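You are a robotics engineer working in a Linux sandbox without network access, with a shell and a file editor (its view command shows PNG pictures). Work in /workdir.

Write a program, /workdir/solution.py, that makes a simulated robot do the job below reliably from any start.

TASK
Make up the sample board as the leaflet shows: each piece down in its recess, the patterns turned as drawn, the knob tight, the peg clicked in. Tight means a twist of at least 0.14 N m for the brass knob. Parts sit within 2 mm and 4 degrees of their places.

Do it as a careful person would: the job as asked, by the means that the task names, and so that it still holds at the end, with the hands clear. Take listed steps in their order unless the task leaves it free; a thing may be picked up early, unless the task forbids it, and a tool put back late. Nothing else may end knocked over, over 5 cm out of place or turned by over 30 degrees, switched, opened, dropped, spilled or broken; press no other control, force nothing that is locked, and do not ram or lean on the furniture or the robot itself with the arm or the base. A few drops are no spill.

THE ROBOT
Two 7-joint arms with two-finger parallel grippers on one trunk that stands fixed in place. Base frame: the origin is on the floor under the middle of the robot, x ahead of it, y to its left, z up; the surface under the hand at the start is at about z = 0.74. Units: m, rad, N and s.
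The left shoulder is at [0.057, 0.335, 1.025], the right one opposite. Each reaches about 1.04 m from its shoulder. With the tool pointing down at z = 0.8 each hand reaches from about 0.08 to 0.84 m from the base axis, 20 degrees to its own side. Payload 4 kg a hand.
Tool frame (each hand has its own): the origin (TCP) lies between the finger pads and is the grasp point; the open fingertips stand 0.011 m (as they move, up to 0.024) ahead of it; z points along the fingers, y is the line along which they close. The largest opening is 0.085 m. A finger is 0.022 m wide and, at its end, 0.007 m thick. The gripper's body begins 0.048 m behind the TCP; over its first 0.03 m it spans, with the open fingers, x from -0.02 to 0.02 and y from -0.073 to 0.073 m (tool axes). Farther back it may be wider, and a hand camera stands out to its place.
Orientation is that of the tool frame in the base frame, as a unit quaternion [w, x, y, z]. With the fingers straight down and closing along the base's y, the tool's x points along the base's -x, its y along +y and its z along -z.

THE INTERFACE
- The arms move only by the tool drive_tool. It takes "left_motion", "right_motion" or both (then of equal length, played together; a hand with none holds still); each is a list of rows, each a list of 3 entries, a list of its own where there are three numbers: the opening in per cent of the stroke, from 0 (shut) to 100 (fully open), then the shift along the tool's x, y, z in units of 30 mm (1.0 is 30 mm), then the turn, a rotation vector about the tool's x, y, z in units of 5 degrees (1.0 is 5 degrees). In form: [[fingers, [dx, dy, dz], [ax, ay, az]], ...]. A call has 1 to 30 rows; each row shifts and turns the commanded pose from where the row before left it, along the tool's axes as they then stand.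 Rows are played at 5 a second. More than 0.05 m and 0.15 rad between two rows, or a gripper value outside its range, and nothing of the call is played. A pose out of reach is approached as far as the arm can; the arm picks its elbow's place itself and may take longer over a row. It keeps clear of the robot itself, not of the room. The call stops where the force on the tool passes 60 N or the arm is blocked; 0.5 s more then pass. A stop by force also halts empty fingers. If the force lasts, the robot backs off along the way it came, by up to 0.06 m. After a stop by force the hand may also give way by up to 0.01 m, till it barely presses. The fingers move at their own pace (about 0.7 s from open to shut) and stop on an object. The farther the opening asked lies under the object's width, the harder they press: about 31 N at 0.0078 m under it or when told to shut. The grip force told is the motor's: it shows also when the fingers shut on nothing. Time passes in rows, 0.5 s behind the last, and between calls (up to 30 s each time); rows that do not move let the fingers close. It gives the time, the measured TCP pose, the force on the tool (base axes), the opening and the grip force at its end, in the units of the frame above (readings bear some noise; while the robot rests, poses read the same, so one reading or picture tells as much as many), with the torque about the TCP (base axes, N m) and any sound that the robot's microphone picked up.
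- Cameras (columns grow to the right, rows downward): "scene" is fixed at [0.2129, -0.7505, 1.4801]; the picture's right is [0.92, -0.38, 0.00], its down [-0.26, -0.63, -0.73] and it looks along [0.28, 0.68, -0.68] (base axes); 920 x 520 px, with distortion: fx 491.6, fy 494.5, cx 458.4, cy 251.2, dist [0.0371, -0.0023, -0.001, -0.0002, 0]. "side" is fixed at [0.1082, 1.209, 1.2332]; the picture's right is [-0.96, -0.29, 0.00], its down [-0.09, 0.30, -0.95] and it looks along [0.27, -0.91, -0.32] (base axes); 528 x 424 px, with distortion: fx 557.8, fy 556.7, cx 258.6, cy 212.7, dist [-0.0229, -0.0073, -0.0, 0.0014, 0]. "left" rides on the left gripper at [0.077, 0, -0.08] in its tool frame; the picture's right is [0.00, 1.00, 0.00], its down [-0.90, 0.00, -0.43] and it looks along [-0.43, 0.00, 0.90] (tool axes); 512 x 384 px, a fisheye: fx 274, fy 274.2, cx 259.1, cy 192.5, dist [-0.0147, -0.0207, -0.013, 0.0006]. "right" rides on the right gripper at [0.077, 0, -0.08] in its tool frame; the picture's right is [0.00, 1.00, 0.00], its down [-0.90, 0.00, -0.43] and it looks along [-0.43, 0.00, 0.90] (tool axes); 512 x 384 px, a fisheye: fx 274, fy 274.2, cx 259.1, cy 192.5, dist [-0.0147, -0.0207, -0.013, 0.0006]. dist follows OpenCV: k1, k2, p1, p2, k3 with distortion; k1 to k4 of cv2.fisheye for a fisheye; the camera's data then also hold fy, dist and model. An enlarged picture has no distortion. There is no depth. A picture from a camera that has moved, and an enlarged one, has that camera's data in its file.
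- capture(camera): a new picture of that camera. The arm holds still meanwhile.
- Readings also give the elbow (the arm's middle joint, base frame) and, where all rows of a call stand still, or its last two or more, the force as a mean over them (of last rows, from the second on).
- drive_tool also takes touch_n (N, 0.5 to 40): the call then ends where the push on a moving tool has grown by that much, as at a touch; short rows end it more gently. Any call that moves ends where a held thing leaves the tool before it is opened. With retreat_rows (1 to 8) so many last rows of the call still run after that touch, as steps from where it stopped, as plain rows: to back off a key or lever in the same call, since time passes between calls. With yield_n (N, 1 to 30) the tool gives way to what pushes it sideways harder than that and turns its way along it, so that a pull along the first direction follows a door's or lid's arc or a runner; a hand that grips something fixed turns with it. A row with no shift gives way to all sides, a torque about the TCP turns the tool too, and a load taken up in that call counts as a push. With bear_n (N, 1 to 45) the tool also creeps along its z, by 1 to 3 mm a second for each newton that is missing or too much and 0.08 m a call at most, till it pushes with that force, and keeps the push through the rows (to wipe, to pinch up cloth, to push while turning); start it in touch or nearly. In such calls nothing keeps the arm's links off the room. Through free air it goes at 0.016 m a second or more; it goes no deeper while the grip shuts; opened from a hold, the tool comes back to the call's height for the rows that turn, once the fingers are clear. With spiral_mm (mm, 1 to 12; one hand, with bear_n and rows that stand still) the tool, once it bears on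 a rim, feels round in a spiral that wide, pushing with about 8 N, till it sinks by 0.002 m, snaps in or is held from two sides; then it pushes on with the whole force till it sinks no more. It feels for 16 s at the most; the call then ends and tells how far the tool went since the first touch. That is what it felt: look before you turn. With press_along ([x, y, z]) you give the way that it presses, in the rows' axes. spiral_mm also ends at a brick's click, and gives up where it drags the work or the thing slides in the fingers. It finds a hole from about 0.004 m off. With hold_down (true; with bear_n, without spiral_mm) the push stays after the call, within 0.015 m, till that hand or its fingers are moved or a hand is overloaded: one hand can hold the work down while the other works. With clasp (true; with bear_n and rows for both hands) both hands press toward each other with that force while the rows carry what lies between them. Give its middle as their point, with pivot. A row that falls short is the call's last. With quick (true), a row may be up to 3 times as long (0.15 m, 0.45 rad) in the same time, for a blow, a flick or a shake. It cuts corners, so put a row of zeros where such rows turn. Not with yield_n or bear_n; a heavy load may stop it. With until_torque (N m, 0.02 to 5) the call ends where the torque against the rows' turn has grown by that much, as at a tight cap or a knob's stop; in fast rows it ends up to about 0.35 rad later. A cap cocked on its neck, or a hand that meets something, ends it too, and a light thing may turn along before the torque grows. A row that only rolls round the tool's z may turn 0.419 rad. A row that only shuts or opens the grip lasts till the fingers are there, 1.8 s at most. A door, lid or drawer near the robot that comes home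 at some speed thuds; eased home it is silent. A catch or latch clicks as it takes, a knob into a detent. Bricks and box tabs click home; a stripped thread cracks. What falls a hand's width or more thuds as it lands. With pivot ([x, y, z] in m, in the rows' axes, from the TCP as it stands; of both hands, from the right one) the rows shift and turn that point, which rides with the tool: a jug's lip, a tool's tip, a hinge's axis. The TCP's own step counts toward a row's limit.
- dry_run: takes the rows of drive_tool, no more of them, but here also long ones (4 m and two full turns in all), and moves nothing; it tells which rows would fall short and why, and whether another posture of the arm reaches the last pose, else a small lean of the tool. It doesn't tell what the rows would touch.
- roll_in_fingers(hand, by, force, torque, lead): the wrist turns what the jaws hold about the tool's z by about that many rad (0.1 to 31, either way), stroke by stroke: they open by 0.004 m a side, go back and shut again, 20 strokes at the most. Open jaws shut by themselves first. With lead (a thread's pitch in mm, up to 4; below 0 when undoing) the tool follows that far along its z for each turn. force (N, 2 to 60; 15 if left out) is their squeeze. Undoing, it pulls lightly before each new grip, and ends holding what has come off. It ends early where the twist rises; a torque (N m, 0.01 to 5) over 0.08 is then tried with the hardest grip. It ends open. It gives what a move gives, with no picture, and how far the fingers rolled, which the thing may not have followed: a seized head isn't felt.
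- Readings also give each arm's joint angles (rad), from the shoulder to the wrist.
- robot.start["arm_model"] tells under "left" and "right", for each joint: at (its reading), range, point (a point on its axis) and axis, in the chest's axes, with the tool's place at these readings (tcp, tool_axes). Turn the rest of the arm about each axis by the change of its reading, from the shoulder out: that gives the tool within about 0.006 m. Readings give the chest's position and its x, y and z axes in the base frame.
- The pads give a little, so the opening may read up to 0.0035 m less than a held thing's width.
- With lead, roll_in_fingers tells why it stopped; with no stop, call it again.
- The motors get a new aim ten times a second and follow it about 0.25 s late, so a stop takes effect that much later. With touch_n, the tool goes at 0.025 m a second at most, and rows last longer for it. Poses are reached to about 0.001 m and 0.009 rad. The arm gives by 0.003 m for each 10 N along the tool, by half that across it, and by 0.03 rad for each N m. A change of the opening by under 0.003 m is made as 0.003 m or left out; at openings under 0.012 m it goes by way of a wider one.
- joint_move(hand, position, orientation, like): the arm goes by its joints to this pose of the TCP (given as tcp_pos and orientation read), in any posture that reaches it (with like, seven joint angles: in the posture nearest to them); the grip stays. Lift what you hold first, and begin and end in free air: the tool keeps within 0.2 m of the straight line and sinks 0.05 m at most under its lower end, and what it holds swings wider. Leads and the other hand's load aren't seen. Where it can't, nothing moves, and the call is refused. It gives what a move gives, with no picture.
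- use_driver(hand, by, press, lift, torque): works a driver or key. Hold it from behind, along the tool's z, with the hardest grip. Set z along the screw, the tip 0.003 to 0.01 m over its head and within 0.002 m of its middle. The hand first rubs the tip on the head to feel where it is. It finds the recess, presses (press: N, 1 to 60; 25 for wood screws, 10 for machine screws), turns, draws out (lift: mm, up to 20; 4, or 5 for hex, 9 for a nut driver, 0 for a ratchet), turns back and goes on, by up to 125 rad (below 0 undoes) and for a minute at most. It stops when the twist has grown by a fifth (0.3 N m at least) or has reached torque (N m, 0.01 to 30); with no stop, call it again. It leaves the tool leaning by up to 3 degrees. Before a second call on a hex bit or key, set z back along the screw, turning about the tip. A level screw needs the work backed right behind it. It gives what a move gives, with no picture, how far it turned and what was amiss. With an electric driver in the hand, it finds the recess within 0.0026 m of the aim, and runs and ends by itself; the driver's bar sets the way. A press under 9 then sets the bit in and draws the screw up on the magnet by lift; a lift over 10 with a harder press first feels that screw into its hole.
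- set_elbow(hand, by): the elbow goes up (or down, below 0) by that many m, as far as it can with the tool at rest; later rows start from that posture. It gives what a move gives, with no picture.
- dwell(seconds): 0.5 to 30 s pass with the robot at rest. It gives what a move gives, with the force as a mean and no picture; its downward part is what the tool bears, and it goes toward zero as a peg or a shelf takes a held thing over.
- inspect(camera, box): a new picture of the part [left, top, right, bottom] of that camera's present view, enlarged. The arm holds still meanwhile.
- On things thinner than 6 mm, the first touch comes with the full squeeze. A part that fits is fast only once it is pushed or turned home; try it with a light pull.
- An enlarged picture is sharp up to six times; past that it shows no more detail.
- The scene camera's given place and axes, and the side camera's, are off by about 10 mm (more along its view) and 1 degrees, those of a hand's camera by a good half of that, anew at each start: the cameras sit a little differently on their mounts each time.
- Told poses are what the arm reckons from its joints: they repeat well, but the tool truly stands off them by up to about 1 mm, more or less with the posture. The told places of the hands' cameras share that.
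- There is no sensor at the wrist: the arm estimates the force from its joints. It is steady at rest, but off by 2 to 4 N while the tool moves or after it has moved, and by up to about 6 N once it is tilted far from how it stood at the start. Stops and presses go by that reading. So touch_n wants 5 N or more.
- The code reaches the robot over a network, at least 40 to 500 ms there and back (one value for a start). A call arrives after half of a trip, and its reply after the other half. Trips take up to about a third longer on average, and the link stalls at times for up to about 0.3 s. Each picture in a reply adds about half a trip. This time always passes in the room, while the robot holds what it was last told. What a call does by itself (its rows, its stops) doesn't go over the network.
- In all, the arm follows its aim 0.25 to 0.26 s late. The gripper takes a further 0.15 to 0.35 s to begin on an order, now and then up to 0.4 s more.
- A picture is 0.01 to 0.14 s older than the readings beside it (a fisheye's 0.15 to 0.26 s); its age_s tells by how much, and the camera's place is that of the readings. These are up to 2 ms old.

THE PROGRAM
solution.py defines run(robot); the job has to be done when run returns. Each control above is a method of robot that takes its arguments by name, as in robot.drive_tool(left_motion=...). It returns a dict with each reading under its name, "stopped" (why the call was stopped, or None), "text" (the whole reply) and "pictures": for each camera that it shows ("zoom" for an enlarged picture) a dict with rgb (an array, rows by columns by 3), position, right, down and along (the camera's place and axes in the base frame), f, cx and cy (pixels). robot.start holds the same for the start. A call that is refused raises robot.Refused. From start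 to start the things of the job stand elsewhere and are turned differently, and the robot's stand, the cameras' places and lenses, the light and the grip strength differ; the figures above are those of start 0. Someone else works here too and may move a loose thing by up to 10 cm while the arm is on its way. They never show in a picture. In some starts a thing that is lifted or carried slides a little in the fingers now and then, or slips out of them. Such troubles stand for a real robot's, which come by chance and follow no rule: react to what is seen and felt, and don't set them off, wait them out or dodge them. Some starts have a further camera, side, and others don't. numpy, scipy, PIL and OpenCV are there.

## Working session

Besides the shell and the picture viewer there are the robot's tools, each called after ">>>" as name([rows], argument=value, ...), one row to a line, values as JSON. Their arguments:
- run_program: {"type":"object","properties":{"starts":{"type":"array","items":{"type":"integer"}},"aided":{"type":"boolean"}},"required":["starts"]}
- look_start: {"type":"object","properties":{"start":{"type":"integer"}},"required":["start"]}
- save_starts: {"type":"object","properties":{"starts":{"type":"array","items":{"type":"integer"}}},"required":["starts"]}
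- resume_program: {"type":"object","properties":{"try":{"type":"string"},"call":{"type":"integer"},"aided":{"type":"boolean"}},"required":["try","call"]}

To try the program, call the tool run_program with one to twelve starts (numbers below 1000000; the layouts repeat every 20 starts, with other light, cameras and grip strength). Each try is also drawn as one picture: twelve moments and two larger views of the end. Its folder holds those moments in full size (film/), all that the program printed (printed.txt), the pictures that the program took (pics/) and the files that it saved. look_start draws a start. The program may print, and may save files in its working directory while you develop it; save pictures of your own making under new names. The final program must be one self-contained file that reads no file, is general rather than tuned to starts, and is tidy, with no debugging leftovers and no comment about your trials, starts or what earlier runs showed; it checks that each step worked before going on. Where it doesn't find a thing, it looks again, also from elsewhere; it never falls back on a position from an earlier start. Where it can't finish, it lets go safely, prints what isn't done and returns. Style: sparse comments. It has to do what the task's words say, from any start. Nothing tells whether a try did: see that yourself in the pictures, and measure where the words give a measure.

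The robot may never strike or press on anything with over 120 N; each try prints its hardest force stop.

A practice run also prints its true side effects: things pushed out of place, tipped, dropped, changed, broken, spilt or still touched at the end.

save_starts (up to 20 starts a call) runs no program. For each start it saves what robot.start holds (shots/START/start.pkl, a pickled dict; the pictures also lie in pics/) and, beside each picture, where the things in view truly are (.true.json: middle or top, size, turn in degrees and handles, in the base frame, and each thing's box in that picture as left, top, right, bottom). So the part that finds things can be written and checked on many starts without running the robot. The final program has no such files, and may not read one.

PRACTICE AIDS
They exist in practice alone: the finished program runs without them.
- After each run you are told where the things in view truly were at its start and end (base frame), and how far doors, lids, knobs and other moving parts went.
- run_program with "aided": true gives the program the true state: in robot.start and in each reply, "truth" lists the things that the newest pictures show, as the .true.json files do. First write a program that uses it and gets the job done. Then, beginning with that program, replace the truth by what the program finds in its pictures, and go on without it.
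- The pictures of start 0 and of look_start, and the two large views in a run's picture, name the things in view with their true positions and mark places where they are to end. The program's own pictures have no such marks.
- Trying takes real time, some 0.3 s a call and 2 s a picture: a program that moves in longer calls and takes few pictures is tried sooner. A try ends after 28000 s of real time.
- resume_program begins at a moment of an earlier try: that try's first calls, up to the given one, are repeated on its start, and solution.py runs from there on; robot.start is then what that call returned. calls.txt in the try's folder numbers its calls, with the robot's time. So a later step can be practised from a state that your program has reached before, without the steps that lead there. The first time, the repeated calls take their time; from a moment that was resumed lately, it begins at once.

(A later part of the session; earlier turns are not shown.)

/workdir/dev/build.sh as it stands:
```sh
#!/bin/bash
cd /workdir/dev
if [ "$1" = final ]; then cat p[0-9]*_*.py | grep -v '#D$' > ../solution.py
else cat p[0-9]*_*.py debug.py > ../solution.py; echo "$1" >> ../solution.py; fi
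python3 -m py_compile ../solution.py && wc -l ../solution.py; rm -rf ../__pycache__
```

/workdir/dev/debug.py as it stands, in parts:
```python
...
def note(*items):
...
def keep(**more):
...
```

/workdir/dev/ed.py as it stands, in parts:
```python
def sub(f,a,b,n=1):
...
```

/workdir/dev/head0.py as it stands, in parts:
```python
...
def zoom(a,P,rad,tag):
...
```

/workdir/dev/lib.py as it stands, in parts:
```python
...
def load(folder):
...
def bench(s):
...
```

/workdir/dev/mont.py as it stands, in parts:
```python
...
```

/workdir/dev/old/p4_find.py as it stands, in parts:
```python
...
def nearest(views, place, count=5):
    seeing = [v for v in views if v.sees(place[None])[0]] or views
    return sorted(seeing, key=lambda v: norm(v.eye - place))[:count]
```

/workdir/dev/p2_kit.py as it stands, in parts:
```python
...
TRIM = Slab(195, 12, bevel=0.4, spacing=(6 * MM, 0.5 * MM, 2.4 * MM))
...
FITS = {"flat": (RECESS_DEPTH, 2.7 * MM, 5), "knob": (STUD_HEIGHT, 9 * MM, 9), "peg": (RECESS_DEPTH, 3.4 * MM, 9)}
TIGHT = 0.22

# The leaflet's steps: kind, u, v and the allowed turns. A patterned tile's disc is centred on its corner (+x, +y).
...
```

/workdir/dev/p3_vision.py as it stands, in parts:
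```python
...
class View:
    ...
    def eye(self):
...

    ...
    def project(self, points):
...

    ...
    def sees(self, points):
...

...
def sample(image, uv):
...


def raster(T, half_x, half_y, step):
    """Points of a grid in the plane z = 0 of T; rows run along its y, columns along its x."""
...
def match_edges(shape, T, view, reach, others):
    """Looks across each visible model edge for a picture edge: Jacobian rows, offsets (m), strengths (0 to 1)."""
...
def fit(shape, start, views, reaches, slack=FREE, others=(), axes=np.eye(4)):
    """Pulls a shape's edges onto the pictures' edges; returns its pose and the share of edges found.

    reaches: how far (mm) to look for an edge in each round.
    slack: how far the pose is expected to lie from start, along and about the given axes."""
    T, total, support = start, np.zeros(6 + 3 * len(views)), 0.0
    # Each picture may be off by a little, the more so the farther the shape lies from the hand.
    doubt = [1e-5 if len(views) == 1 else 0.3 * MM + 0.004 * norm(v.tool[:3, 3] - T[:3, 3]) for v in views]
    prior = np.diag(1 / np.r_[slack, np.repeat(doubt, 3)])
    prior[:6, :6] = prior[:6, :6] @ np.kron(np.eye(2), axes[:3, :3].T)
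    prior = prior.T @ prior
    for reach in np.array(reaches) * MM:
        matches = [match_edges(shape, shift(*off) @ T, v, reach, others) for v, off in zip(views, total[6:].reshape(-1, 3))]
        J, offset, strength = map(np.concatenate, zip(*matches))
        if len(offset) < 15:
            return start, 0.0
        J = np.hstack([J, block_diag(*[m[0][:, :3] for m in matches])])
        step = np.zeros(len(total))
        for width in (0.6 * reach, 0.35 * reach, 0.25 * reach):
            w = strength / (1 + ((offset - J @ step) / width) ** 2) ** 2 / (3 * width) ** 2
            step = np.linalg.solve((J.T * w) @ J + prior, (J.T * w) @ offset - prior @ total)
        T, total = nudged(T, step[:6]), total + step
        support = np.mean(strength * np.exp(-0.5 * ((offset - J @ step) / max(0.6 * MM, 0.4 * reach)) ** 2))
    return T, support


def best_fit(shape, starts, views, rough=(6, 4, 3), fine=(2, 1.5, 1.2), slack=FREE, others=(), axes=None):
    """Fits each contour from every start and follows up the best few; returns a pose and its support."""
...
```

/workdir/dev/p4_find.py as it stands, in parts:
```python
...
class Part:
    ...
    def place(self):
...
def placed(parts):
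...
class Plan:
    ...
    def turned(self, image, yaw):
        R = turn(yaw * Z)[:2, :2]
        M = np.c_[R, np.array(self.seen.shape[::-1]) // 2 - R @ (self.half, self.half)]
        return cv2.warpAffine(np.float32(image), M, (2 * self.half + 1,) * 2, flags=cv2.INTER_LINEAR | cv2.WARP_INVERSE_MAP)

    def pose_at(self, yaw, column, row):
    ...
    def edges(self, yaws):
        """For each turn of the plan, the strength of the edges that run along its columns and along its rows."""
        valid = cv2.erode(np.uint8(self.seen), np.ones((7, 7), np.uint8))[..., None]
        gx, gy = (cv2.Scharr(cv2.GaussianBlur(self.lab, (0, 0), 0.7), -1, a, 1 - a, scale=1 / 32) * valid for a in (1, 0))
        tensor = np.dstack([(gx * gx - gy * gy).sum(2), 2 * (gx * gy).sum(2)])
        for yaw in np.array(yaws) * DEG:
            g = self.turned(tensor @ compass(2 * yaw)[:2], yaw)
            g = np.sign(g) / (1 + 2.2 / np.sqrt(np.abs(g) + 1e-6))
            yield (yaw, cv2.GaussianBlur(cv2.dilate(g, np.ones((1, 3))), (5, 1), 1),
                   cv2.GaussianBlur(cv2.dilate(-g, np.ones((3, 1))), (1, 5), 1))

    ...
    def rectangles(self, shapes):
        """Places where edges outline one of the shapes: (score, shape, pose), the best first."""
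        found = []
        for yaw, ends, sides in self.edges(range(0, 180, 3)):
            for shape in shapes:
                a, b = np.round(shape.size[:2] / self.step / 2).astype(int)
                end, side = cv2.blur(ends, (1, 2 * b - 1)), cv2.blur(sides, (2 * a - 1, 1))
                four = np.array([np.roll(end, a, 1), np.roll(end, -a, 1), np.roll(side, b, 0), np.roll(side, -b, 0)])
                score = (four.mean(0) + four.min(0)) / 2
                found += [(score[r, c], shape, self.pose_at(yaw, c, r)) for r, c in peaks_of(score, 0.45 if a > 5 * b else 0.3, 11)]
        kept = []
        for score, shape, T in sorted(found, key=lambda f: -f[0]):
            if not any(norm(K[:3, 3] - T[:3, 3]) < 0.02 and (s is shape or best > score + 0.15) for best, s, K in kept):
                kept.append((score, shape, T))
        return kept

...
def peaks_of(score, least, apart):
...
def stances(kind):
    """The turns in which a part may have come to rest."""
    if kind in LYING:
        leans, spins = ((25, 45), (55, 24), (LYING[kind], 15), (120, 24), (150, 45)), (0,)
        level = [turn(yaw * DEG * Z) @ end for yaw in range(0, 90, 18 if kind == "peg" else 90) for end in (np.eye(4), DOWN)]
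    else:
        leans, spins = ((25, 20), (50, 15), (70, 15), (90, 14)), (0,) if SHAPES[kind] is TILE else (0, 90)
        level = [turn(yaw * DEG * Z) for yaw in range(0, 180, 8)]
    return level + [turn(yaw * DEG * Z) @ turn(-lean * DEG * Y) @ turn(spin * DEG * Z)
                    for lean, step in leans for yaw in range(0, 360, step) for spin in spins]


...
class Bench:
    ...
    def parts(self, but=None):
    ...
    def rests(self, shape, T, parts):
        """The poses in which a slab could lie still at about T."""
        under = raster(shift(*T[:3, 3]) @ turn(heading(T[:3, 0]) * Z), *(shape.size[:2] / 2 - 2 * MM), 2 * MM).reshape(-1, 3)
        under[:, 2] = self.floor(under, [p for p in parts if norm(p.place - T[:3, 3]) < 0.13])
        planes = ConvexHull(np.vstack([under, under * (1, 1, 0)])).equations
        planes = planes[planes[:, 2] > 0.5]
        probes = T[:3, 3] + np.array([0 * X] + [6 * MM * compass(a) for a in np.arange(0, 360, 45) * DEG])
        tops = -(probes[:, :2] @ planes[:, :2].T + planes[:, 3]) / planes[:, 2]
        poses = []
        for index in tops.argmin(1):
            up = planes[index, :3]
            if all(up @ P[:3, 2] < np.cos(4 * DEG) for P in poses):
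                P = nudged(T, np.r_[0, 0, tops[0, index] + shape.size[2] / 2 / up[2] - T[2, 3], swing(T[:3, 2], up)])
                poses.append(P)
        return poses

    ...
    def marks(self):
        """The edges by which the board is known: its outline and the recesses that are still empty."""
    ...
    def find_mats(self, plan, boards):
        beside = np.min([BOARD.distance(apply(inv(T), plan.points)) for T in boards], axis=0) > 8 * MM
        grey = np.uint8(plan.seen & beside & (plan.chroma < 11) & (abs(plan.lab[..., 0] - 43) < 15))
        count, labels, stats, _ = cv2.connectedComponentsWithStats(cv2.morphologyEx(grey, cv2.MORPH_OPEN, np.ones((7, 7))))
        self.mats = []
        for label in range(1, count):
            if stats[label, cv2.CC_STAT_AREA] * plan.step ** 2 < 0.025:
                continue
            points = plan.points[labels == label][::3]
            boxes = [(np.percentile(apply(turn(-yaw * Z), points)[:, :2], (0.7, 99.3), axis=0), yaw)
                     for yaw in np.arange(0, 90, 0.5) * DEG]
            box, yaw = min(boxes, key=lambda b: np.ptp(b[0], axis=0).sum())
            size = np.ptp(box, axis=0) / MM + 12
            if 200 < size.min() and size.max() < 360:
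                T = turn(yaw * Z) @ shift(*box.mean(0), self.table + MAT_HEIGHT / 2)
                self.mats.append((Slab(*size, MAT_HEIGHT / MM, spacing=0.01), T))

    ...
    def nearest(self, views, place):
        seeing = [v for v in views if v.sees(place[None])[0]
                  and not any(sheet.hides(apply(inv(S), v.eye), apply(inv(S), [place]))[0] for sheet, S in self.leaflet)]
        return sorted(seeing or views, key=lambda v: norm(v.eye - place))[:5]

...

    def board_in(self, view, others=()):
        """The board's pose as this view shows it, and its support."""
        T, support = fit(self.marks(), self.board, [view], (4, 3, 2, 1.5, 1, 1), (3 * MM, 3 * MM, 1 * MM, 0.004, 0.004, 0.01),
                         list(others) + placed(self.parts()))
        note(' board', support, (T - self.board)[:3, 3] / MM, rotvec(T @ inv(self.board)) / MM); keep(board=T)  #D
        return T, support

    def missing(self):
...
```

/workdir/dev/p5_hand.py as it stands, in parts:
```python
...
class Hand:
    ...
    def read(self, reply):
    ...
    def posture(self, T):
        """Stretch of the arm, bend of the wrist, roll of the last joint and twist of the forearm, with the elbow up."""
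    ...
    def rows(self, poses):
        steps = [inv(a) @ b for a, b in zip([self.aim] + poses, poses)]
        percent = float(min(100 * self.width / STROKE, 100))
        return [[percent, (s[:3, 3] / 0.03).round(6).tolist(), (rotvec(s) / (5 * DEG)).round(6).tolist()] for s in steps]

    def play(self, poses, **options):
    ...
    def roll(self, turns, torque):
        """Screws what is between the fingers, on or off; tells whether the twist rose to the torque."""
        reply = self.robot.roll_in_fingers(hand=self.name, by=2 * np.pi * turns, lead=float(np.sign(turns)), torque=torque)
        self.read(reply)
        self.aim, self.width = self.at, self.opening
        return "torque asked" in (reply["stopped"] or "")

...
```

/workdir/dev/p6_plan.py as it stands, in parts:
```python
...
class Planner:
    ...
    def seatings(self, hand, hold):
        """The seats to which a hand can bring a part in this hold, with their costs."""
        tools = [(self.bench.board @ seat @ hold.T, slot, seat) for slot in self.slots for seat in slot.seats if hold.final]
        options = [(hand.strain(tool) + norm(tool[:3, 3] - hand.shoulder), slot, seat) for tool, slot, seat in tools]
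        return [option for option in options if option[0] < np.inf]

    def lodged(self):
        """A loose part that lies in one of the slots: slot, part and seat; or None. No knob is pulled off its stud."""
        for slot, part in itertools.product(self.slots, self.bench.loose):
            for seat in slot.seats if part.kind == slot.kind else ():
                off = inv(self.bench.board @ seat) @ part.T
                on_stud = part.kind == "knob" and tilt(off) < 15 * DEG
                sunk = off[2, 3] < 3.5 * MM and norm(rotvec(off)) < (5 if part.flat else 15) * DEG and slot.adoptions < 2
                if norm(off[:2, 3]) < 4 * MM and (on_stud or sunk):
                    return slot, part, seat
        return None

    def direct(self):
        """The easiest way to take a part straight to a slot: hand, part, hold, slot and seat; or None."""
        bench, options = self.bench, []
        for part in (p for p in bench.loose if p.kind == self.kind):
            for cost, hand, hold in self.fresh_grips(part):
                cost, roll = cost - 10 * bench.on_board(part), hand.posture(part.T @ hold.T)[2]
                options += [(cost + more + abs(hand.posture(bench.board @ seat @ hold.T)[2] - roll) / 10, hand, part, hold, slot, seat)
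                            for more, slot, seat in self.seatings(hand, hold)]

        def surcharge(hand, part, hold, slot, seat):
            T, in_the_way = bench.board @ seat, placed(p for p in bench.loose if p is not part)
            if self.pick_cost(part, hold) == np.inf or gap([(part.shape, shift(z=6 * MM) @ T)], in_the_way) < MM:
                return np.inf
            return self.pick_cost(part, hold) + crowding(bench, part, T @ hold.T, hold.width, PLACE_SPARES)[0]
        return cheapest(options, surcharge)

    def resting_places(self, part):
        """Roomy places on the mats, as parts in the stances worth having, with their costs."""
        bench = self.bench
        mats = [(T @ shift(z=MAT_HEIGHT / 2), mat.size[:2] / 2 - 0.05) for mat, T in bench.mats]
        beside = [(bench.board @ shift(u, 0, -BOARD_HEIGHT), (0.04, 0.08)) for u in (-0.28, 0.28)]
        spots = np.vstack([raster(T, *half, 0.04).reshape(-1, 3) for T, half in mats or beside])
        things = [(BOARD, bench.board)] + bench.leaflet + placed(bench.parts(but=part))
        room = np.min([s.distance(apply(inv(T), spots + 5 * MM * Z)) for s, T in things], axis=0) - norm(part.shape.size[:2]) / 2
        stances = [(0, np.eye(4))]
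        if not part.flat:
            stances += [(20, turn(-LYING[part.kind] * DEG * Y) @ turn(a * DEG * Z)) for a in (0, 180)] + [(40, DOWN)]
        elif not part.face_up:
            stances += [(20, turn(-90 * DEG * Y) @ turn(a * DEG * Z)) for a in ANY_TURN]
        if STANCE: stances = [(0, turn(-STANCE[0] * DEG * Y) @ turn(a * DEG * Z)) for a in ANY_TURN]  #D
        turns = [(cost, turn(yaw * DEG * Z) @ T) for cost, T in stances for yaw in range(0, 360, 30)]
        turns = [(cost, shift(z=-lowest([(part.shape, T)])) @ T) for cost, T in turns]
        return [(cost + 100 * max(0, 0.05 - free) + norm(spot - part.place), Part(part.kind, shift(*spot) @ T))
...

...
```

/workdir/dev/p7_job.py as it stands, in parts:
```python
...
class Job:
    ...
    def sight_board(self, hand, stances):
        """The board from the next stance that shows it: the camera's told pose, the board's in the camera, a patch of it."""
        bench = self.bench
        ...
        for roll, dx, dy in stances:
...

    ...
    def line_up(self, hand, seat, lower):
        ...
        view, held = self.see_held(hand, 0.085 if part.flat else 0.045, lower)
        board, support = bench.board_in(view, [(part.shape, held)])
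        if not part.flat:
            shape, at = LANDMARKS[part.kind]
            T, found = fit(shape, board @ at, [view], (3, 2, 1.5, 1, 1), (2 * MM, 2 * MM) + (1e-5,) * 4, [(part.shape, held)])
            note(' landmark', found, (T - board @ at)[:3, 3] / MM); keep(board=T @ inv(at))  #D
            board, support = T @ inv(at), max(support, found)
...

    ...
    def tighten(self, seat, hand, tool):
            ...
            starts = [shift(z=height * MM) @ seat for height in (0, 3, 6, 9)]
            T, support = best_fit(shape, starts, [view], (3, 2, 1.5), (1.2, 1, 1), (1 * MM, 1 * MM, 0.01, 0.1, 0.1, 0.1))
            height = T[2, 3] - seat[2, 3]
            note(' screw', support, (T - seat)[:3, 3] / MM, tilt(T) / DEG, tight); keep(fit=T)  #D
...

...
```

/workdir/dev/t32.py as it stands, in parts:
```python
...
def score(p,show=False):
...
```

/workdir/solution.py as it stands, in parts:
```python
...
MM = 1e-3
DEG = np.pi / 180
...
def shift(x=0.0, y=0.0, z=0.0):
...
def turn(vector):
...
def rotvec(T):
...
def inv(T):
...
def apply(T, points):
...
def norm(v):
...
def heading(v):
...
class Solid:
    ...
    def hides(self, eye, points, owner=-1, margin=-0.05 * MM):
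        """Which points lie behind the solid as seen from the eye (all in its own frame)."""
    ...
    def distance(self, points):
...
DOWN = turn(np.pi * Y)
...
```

View /workdir/runs/025_start139/film.png

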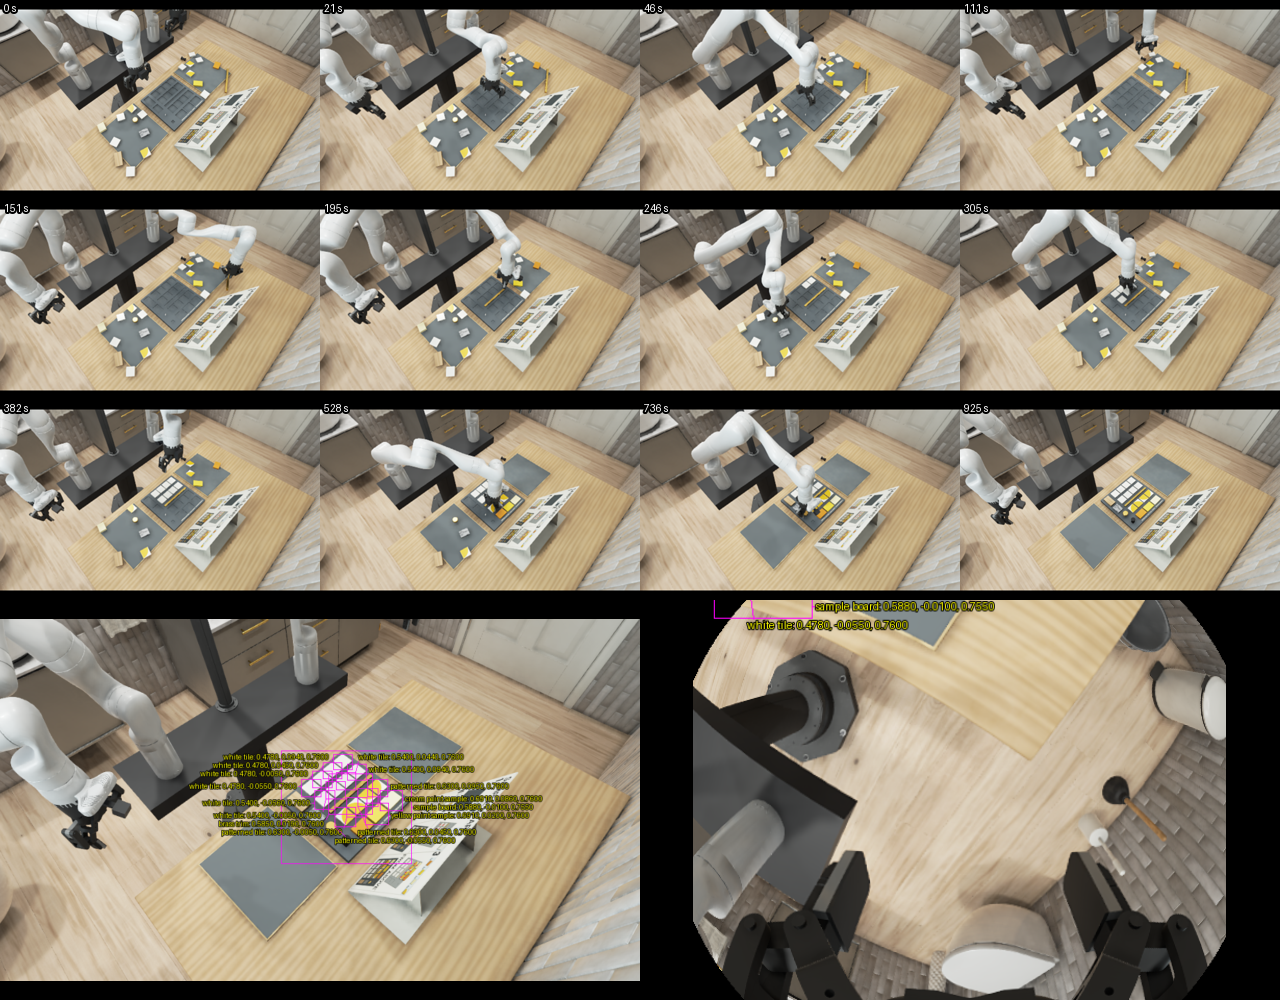

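```bash
cd /workdir/dev && python3 - <<'E'
from ed import *
sub('p3_vision.py', '''        matches = [match_edges(shape, shift(*off) @ T, v, reach, others) for v, off in zip(views, total[6:].reshape(-1, 3))]
''', '''        matches = [match_edges(shape, shift(*off) @ T, view, reach, others)
                   for view, off in zip(views, total[6:].reshape(-1, 3))]
''')
f='p4_find.py'
sub(f, '''        return cv2.warpAffine(np.float32(image), M, (2 * self.half + 1,) * 2, flags=cv2.INTER_LINEAR | cv2.WARP_INVERSE_MAP)
''', '''        size = (2 * self.half + 1,) * 2
        return cv2.warpAffine(np.float32(image), M, size, flags=cv2.INTER_LINEAR | cv2.WARP_INVERSE_MAP)
''')
sub(f, '''        gx, gy = (cv2.Scharr(cv2.GaussianBlur(self.lab, (0, 0), 0.7), -1, a, 1 - a, scale=1 / 32) * valid for a in (1, 0))
''', '''        blurred = cv2.GaussianBlur(self.lab, (0, 0), 0.7)
        gx, gy = (cv2.Scharr(blurred, -1, a, 1 - a, scale=1 / 32) * valid for a in (1, 0))
''')
sub(f, '''                found += [(score[r, c], shape, self.pose_at(yaw, c, r)) for r, c in peaks_of(score, 0.45 if a > 5 * b else 0.3, 11)]
''', '''                found += [(score[r, c], shape, self.pose_at(yaw, c, r))
                          for r, c in peaks_of(score, 0.45 if shape is TRIM else 0.3, 11)]
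''')
sub(f, '''        level = [turn(yaw * DEG * Z) @ end for yaw in range(0, 90, 18 if kind == "peg" else 90) for end in (np.eye(4), DOWN)]
''', '''        yaws = range(0, 90, 18 if kind == "peg" else 90)
        level = [turn(yaw * DEG * Z) @ end for yaw in yaws for end in (np.eye(4), DOWN)]
''')
sub(f, '''        under = raster(shift(*T[:3, 3]) @ turn(heading(T[:3, 0]) * Z), *(shape.size[:2] / 2 - 2 * MM), 2 * MM).reshape(-1, 3)
''', '''        level = shift(*T[:3, 3]) @ turn(heading(T[:3, 0]) * Z)
        under = raster(level, *(shape.size[:2] / 2 - 2 * MM), 2 * MM).reshape(-1, 3)
''')
sub(f, '''        count, labels, stats, _ = cv2.connectedComponentsWithStats(cv2.morphologyEx(grey, cv2.MORPH_OPEN, np.ones((7, 7))))
''', '''        grey = cv2.morphologyEx(grey, cv2.MORPH_OPEN, np.ones((7, 7)))
        count, labels, stats, _ = cv2.connectedComponentsWithStats(grey)
''')
sub(f, '''        seeing = [v for v in views if v.sees(place[None])[0]
                  and not any(sheet.hides(apply(inv(S), v.eye), apply(inv(S), [place]))[0] for sheet, S in self.leaflet)]
''', '''        seeing = [v for v in views if v.sees(place[None])[0]]
        for sheet, S in self.leaflet:
            seeing = [v for v in seeing if not sheet.hides(apply(inv(S), v.eye), apply(inv(S), [place]))[0]]
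''')
sub(f, '''        T, support = fit(self.marks(), self.board, [view], (4, 3, 2, 1.5, 1, 1), (3 * MM, 3 * MM, 1 * MM, 0.004, 0.004, 0.01),
                         list(others) + placed(self.parts()))
        note(' board', support, (T - self.board)[:3, 3] / MM, rotvec(T @ inv(self.board)) / MM); keep(board=T)  #D
        return T, support
''', '''        slack = (3 * MM, 3 * MM, 1 * MM, 0.004, 0.004, 0.01)
        return fit(self.marks(), self.board, [view], (4, 3, 2, 1.5, 1, 1), slack, others + placed(self.parts()))
''')
sub(f, "def board_in(self, view, others=()):", "def board_in(self, view, others):")
f='p5_hand.py'
sub(f, '''        return [[percent, (s[:3, 3] / 0.03).round(6).tolist(), (rotvec(s) / (5 * DEG)).round(6).tolist()] for s in steps]
''', '''        return [[percent, (step[:3, 3] / 0.03).round(6).tolist(), (rotvec(step) / (5 * DEG)).round(6).tolist()]
                for step in steps]
''')
sub(f, '''        reply = self.robot.roll_in_fingers(hand=self.name, by=2 * np.pi * turns, lead=float(np.sign(turns)), torque=torque)
''', '''        lead = THREAD_PITCH if turns > 0 else -THREAD_PITCH
        reply = self.robot.roll_in_fingers(hand=self.name, by=2 * np.pi * turns, lead=lead, torque=torque)
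''')
sub('p2_kit.py', "TIGHT = 0.22\n", "# The stud's pitch (mm) and the twist that the knob is given (N m).\nTHREAD_PITCH, TIGHT = 1.0, 0.22\n")
f='p6_plan.py'
sub(f, '''        tools = [(self.bench.board @ seat @ hold.T, slot, seat) for slot in self.slots for seat in slot.seats if hold.final]
''', '''        if not hold.final:
            return []
        tools = [(self.bench.board @ seat @ hold.T, slot, seat) for slot in self.slots for seat in slot.seats]
''')
sub(f, '''                sunk = off[2, 3] < 3.5 * MM and norm(rotvec(off)) < (5 if part.flat else 15) * DEG and slot.adoptions < 2
                if norm(off[:2, 3]) < 4 * MM and (on_stud or sunk):
''', '''                sunk = off[2, 3] < 3.5 * MM and norm(rotvec(off)) < (5 if part.flat else 15) * DEG
                if norm(off[:2, 3]) < 4 * MM and (on_stud or sunk and slot.adoptions < 2):
''')
sub(f, '''                options += [(cost + more + abs(hand.posture(bench.board @ seat @ hold.T)[2] - roll) / 10, hand, part, hold, slot, seat)
                            for more, slot, seat in self.seatings(hand, hold)]
''', '''                for more, slot, seat in self.seatings(hand, hold):
                    rolling = abs(hand.posture(bench.board @ seat @ hold.T)[2] - roll)
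                    options.append((cost + more + rolling / 10, hand, part, hold, slot, seat))
''')
sub(f, '''        room = np.min([s.distance(apply(inv(T), spots + 5 * MM * Z)) for s, T in things], axis=0) - norm(part.shape.size[:2]) / 2
''', '''        room = np.min([s.distance(apply(inv(T), spots + 5 * MM * Z)) for s, T in things], axis=0)
        room -= norm(part.shape.size[:2]) / 2
''')
f='p7_job.py'
sub(f, '''"""The board from the next stance that shows it: the camera's told pose, the board's in the camera, a patch of it."""''',
'''"""Sights the board from the next stance that shows it.

        Returns the camera's told pose, the board's pose in the camera's frame, and a patch of the board in view."""''')
sub(f, '''        board, support = bench.board_in(view, [(part.shape, held)])
''', '''        board, support = bench.board_in(view, [(part.shape, held)])
        note(' board', support, (board - bench.board)[:3, 3] / MM, rotvec(board @ inv(bench.board)) / MM); keep(board=board)  #D
''')
sub(f, '''            T, found = fit(shape, board @ at, [view], (3, 2, 1.5, 1, 1), (2 * MM, 2 * MM) + (1e-5,) * 4, [(part.shape, held)])
''', '''            slack = (2 * MM, 2 * MM) + (1e-5,) * 4
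            T, found = fit(shape, board @ at, [view], (3, 2, 1.5, 1, 1), slack, [(part.shape, held)])
''')
sub(f, '''            T, support = best_fit(shape, starts, [view], (3, 2, 1.5), (1.2, 1, 1), (1 * MM, 1 * MM, 0.01, 0.1, 0.1, 0.1))
''', '''            T, support = best_fit(shape, starts, [view], (3, 2, 1.5), (1.2, 1, 1), (MM, MM, 0.01, 0.1, 0.1, 0.1))
''')
E
./build.sh final; awk 'length>120{print FNR": "$0}' ../solution.py; ls ../runs | head -12; ls ../runs/002_*/pics | head -30
```

```text
1784 ../solution.py
002_start0
003_start0
004_start0
005_start0
005_start16
006_start1
006_start2
006_start3
006_start4
006_start5
006_start6
006_start7
000_left.json
000_left.png
000_right.json
000_right.png
000_scene.json
000_scene.png
000_side.json
000_side.png
001_zoom.json
001_zoom.png
003_right.json
003_right.png
004_zoom.json
004_zoom.png
006_right.json
006_right.png
007_zoom.json
007_zoom.png
010_right.json
010_right.png
```

```bash
cd /workdir/runs && python3 - <<'E'
import cv2,glob,numpy as np
fs=sorted(glob.glob('002_start0/pics/*zoom.png'))[:12]
ims=[]
for f in fs:
    im=cv2.resize(cv2.imread(f),(200,150));cv2.putText(im,f[-12:-9],(2,12),0,.45,(255,0,255));ims.append(im)
while len(ims)%6: ims.append(ims[0]*0)
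cv2.imwrite('/tmp/a.png',np.vstack([np.hstack(ims[i:i+6]) for i in range(0,len(ims),6)]))
E
```

```text
(no output)
```

View /tmp/a.png

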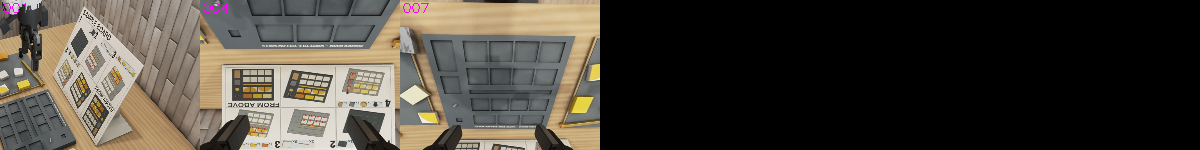

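```bash
cd /workdir/dev && export OMP_NUM_THREADS=1 OPENBLAS_NUM_THREADS=1 && python3 - <<'E'
exec(open('lib.py').read())
V,_=load('../runs/025_start139')
v=[v for v in V if v.e['tag']=='seek'][-1]
B=v.e['bench'][0]
P=raster(B@shift(z=.007),.16,.16,.0005)
top=sample(v.rgb,v.project(P))[::-1,:,::-1]
lf=cv2.imread('../runs/002_start0/pics/004_zoom.png')[::-1,::-1]
lf=lf[:int(len(lf)*.62)]
lf=cv2.resize(lf,None,fx=len(top)/len(lf),fy=len(top)/len(lf),interpolation=cv2.INTER_CUBIC)
cv2.imwrite('/tmp/a.png',np.hstack([lf[:len(top)],top]))
E
```

```text
(no output)
```

View /tmp/a.png

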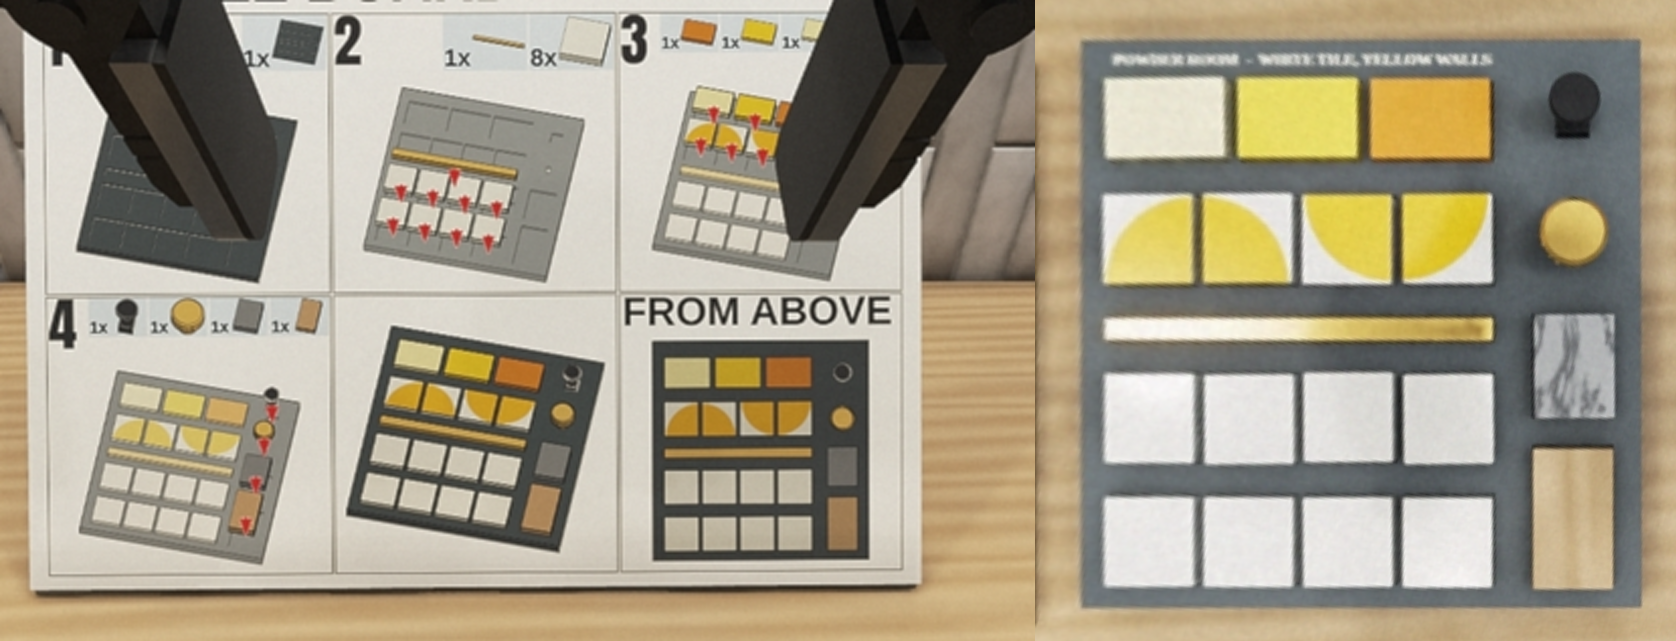

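```bash
cd /workdir/dev && ./build.sh "
ONLY = ['trim', 'wood sample']
_insert, SPOILT = Job.insert, set()
def insert(self, hand, seat):
    if hand.part.kind in SPOILT:
        return _insert(self, hand, seat)
    SPOILT.add(hand.part.kind)
    old, FITS['flat'] = FITS['flat'], (RECESS_DEPTH, 6 * MM, 5)
    try:
        return _insert(self, hand, seat @ shift(2.2 * MM)) @ shift(-2.2 * MM, 0, 5 * MM)
    finally:
        FITS['flat'] = old
Job.insert = insert
"
```

```text
1881 ../solution.py
```

>>> run_program(starts=[132,133], aided=true)

```text
start 132: the program ran to its end; ended at 256 s after 129 calls; force stops 0; side effects: none; picture: runs/026_start132/film.png
truly, at the start (base frame, m): sample board middle [0.466, -0.075, 0.755], turned -90.0 degrees; white tile middle [0.606, 0.18, 0.755], turned 101.0 degrees; white tile middle [0.593, -0.379, 0.755], turned 88.0 degrees; white tile middle [0.352, 0.147, 0.755], turned -120.0 degrees; white tile middle [0.361, -0.469, 0.755], turned 20.0 degrees; white tile middle [0.45, 0.226, 0.755], turned -86.0 degrees; white tile middle [0.443, -0.288, 0.755], turned -90.0 degrees; white tile middle [0.46, 0.355, 0.755], turned 106.0 degrees; white tile middle [0.473, -0.444, 0.755], turned -153.0 degrees; brass trim middle [0.605, 0.32, 0.755], turned 119.0 degrees; patterned tile middle [0.332, 0.221, 0.754], turned 5.0 degrees; patterned tile middle [0.316, -0.28, 0.752], turned -20.0 degrees; patterned tile middle [0.343, 0.306, 0.755], turned -88.0 degrees; patterned tile middle [0.443, -0.373, 0.755], turned -90.0 degrees; cream paint sample middle [0.35, -0.375, 0.755], turned -9.0 degrees; yellow paint sample middle [0.454, 0.158, 0.755], turned 174.0 degrees
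truly, at the end (base frame, m): sample board middle [0.466, -0.075, 0.755], turned -90.0 degrees; white tile middle [0.606, 0.18, 0.755], turned 101.0 degrees; white tile middle [0.593, -0.379, 0.755], turned 88.0 degrees; white tile middle [0.352, 0.147, 0.755], turned -120.0 degrees; white tile middle [0.361, -0.469, 0.755], turned 20.0 degrees; white tile middle [0.45, 0.226, 0.755], turned -86.0 degrees; white tile middle [0.443, -0.288, 0.755], turned -90.0 degrees; white tile middle [0.46, 0.355, 0.755], turned 106.0 degrees; white tile middle [0.473, -0.444, 0.755], turned -153.0 degrees; brass trim middle [0.463, -0.046, 0.76], turned 90.0 degrees; patterned tile middle [0.332, 0.221, 0.754], turned 5.0 degrees; patterned tile middle [0.316, -0.28, 0.752], turned -20.0 degrees; patterned tile middle [0.343, 0.307, 0.755], turned -88.0 degrees; patterned tile middle [0.443, -0.373, 0.755], turned -90.0 degrees; cream paint sample middle [0.35, -0.375, 0.755], turned -9.0 degrees; yellow paint sample middle [0.454, 0.158, 0.755], turned 174.0 degrees
Setback: the wood sample is not down in its place
The sample board is made up.
sim 256 cpu 56

start 133: the program ran to its end; ended at 314 s after 158 calls; force stops 0; side effects: none; picture: runs/026_start133/film.png
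truly, at the start (base frame, m): sample board middle [0.488, 0.04, 0.755], turned -90.0 degrees; white tile middle [0.447, 0.426, 0.755], turned 153.0 degrees; white tile middle [0.388, -0.296, 0.755], turned 104.0 degrees; white tile middle [0.312, 0.25, 0.752], turned -140.0 degrees; white tile middle [0.365, -0.412, 0.755], turned 160.0 degrees; white tile middle [0.538, 0.3, 0.755], turned 31.0 degrees; white tile middle [0.419, -0.197, 0.755], turned -87.0 degrees; white tile middle [0.422, 0.259, 0.755], turned -170.0 degrees; white tile middle [0.427, -0.367, 0.755], turned -87.0 degrees; brass trim middle [0.533, 0.361, 0.755], turned -173.0 degrees; patterned tile middle [0.356, 0.328, 0.755], turned 70.0 degrees; patterned tile middle [0.344, -0.201, 0.755], turned -87.0 degrees; patterned tile middle [0.527, 0.225, 0.755], turned -80.0 degrees; patterned tile middle [0.58, -0.232, 0.755], turned 96.0 degrees; cream paint sample middle [0.583, -0.149, 0.755], turned -18.0 degrees; yellow paint sample middle [0.386, 0.503, 0.751], turned -8.0 degrees
truly, at the end (base frame, m): sample board middle [0.488, 0.04, 0.755], turned -90.0 degrees; white tile middle [0.447, 0.426, 0.755], turned 153.0 degrees; white tile middle [0.388, -0.296, 0.755], turned 104.0 degrees; white tile middle [0.312, 0.25, 0.752], turned -140.0 degrees; white tile middle [0.365, -0.412, 0.755], turned 160.0 degrees; white tile middle [0.538, 0.3, 0.755], turned 31.0 degrees; white tile middle [0.419, -0.197, 0.755], turned -87.0 degrees; white tile middle [0.422, 0.259, 0.755], turned -170.0 degrees; white tile middle [0.427, -0.367, 0.755], turned -87.0 degrees; brass trim middle [0.485, 0.07, 0.76], turned 90.0 degrees; patterned tile middle [0.356, 0.328, 0.755], turned 70.0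 degrees; patterned tile middle [0.344, -0.201, 0.755], turned -87.0 degrees; patterned tile middle [0.527, 0.225, 0.755], turned -80.0 degrees; patterned tile middle [0.58, -0.232, 0.755], turned 96.0 degrees; cream paint sample middle [0.583, -0.149, 0.755], turned -18.0 degrees; yellow paint sample middle [0.386, 0.503, 0.751], turned -8.0 degrees
Setback: the wood sample is not down in its place
Setback: the wood sample is not down in its place
Setback: the wood sample is not down in its place
The sample board is made up.
sim 314 cpu 70
```

```bash
cd /workdir/dev && ./build.sh "" && cd ../runs && for d in 026_*; do echo == $d; awk '/PICK/{p=1} p' $d/notes.txt | grep -vE "board|grip|refind|missing|seek" | cut -c1-100; done
```

```text
1868 ../solution.py
== 026_start132
  133 PICK left trim [605.4 319.4 754.6] lean 0 0.00
  147  held 0.91 [ 0.9 -0.1 -0.8] [ 0.  -0.3  0.1]
  151  touch [-0.3  1.4  2.5] [-0.  -0.3 -0.2] [0.6 0.5 1.3]
  154  seated 0.95 [-0.1  0.1 -0.6] 0.12 0.45 True
  159  seated 0.91 [-0.  -0.3 -0.5] -0.17 0.63 True
  166  probe True 0.20
  172  probe True 0.10
  180 PICK right wood sample [ 514.2 -319.3  757.7] lean 0 0.00
  195  held 0.78 [ 0.1 -0.1 -0. ] [-0.   0.6 -0. ]
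  199  touch [ 0.  -0.2  5.6] [-0.3  0.  -0.2] [-2.2  0.1  3.4]
  201  seated 0.89 [-2.7 -0.1  3.7] 5.81 3.35 True
  207  seated 0.90 [-2.7 -0.   3.1] 5.72 3.94 True
  212  probe True 4.20
  213 TROUBLE the wood sample is not down in its place
  228   found wood sample [ 365.3 -183.1  765.9] 4.63
  228 PICK right wood sample [ 365.3 -183.1  765.9] lean 0 0.00
  241  held 0.80 [-0.3 -0.1  0.2] [ 0.  -0.1 -0.2]
  245  touch [ 0.5 -0.1  1.1] [-0.1 -0.1 -0.1] [-1.7  1.   2.8]
  248  seated 0.92 [0.5 0.1 1.2] 1.40 0.33 True
== 026_start133
  132 PICK left trim [532.4 360.4 755.4] lean 0 0.00
  144  held 0.85 [ 0.7 -0.3 -1.1] [-0.  -0.3  0.4]
  148  touch [0.8 0.7 5.1] [-0.   0.2 -0. ] [0.6 0.  1.4]
  150  seated 0.93 [-0.2  0.1 -1.3] 0.45 1.06 True
  156  seated 0.92 [ 0.3  0.2 -0.1] 0.26 0.46 True
  162  probe True -0.10
  168  probe True -0.10
  177 PICK right wood sample [ 533.6 -404.9  756.9] lean 0 0.00
  190  held 0.80 [ 0.6 -0.1  0. ] [ 0.  -0.4 -0.2]
  193  touch [ 0.3 -0.7  5.7] [-0.1  0.1  0.1] [-0.9  0.1 -1.1]
  195  seated 0.93 [ 1.9 -0.9  2. ] 4.81 4.41 True
  201  seated 0.89 [ 1.2 -0.8  1.8] 4.45 4.25 True
  207  probe True 3.60
  208 TROUBLE the wood sample is not down in its place
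  222   found wood sample [391.9 -68.1 762.8] 2.15
  222 ADOPT wood sample
  230  seated 0.92 [ 1.5 -1.   1.7] 4.35 4.24 True
  236  probe True 3.50
  237 TROUBLE the wood sample is not down in its place
  251   found wood sample [391.9 -68.  762.6] 1.95
  251 ADOPT wood sample
  259  seated 0.92 [ 2.3 -0.6  1.9] 4.60 4.33 True
  265  probe True 3.70
  266 TROUBLE the wood sample is not down in its place
  280   found wood sample [392.5 -68.  765.2] 4.34
  288 PICK left wood sample [392.5 -68.  765.2] lean 0 0.00
  300  held 0.92 [-0.2 -0.5 -0. ] [-0.  -0.5  0.2]
  304  touch [ 0.2 -0.3  1.6] [-0.  -0.1  0.3] [0.  1.1 2.1]
  306  seated 0.96 [ 1.1 -0.9  0.9] 1.13 0.35 True
```

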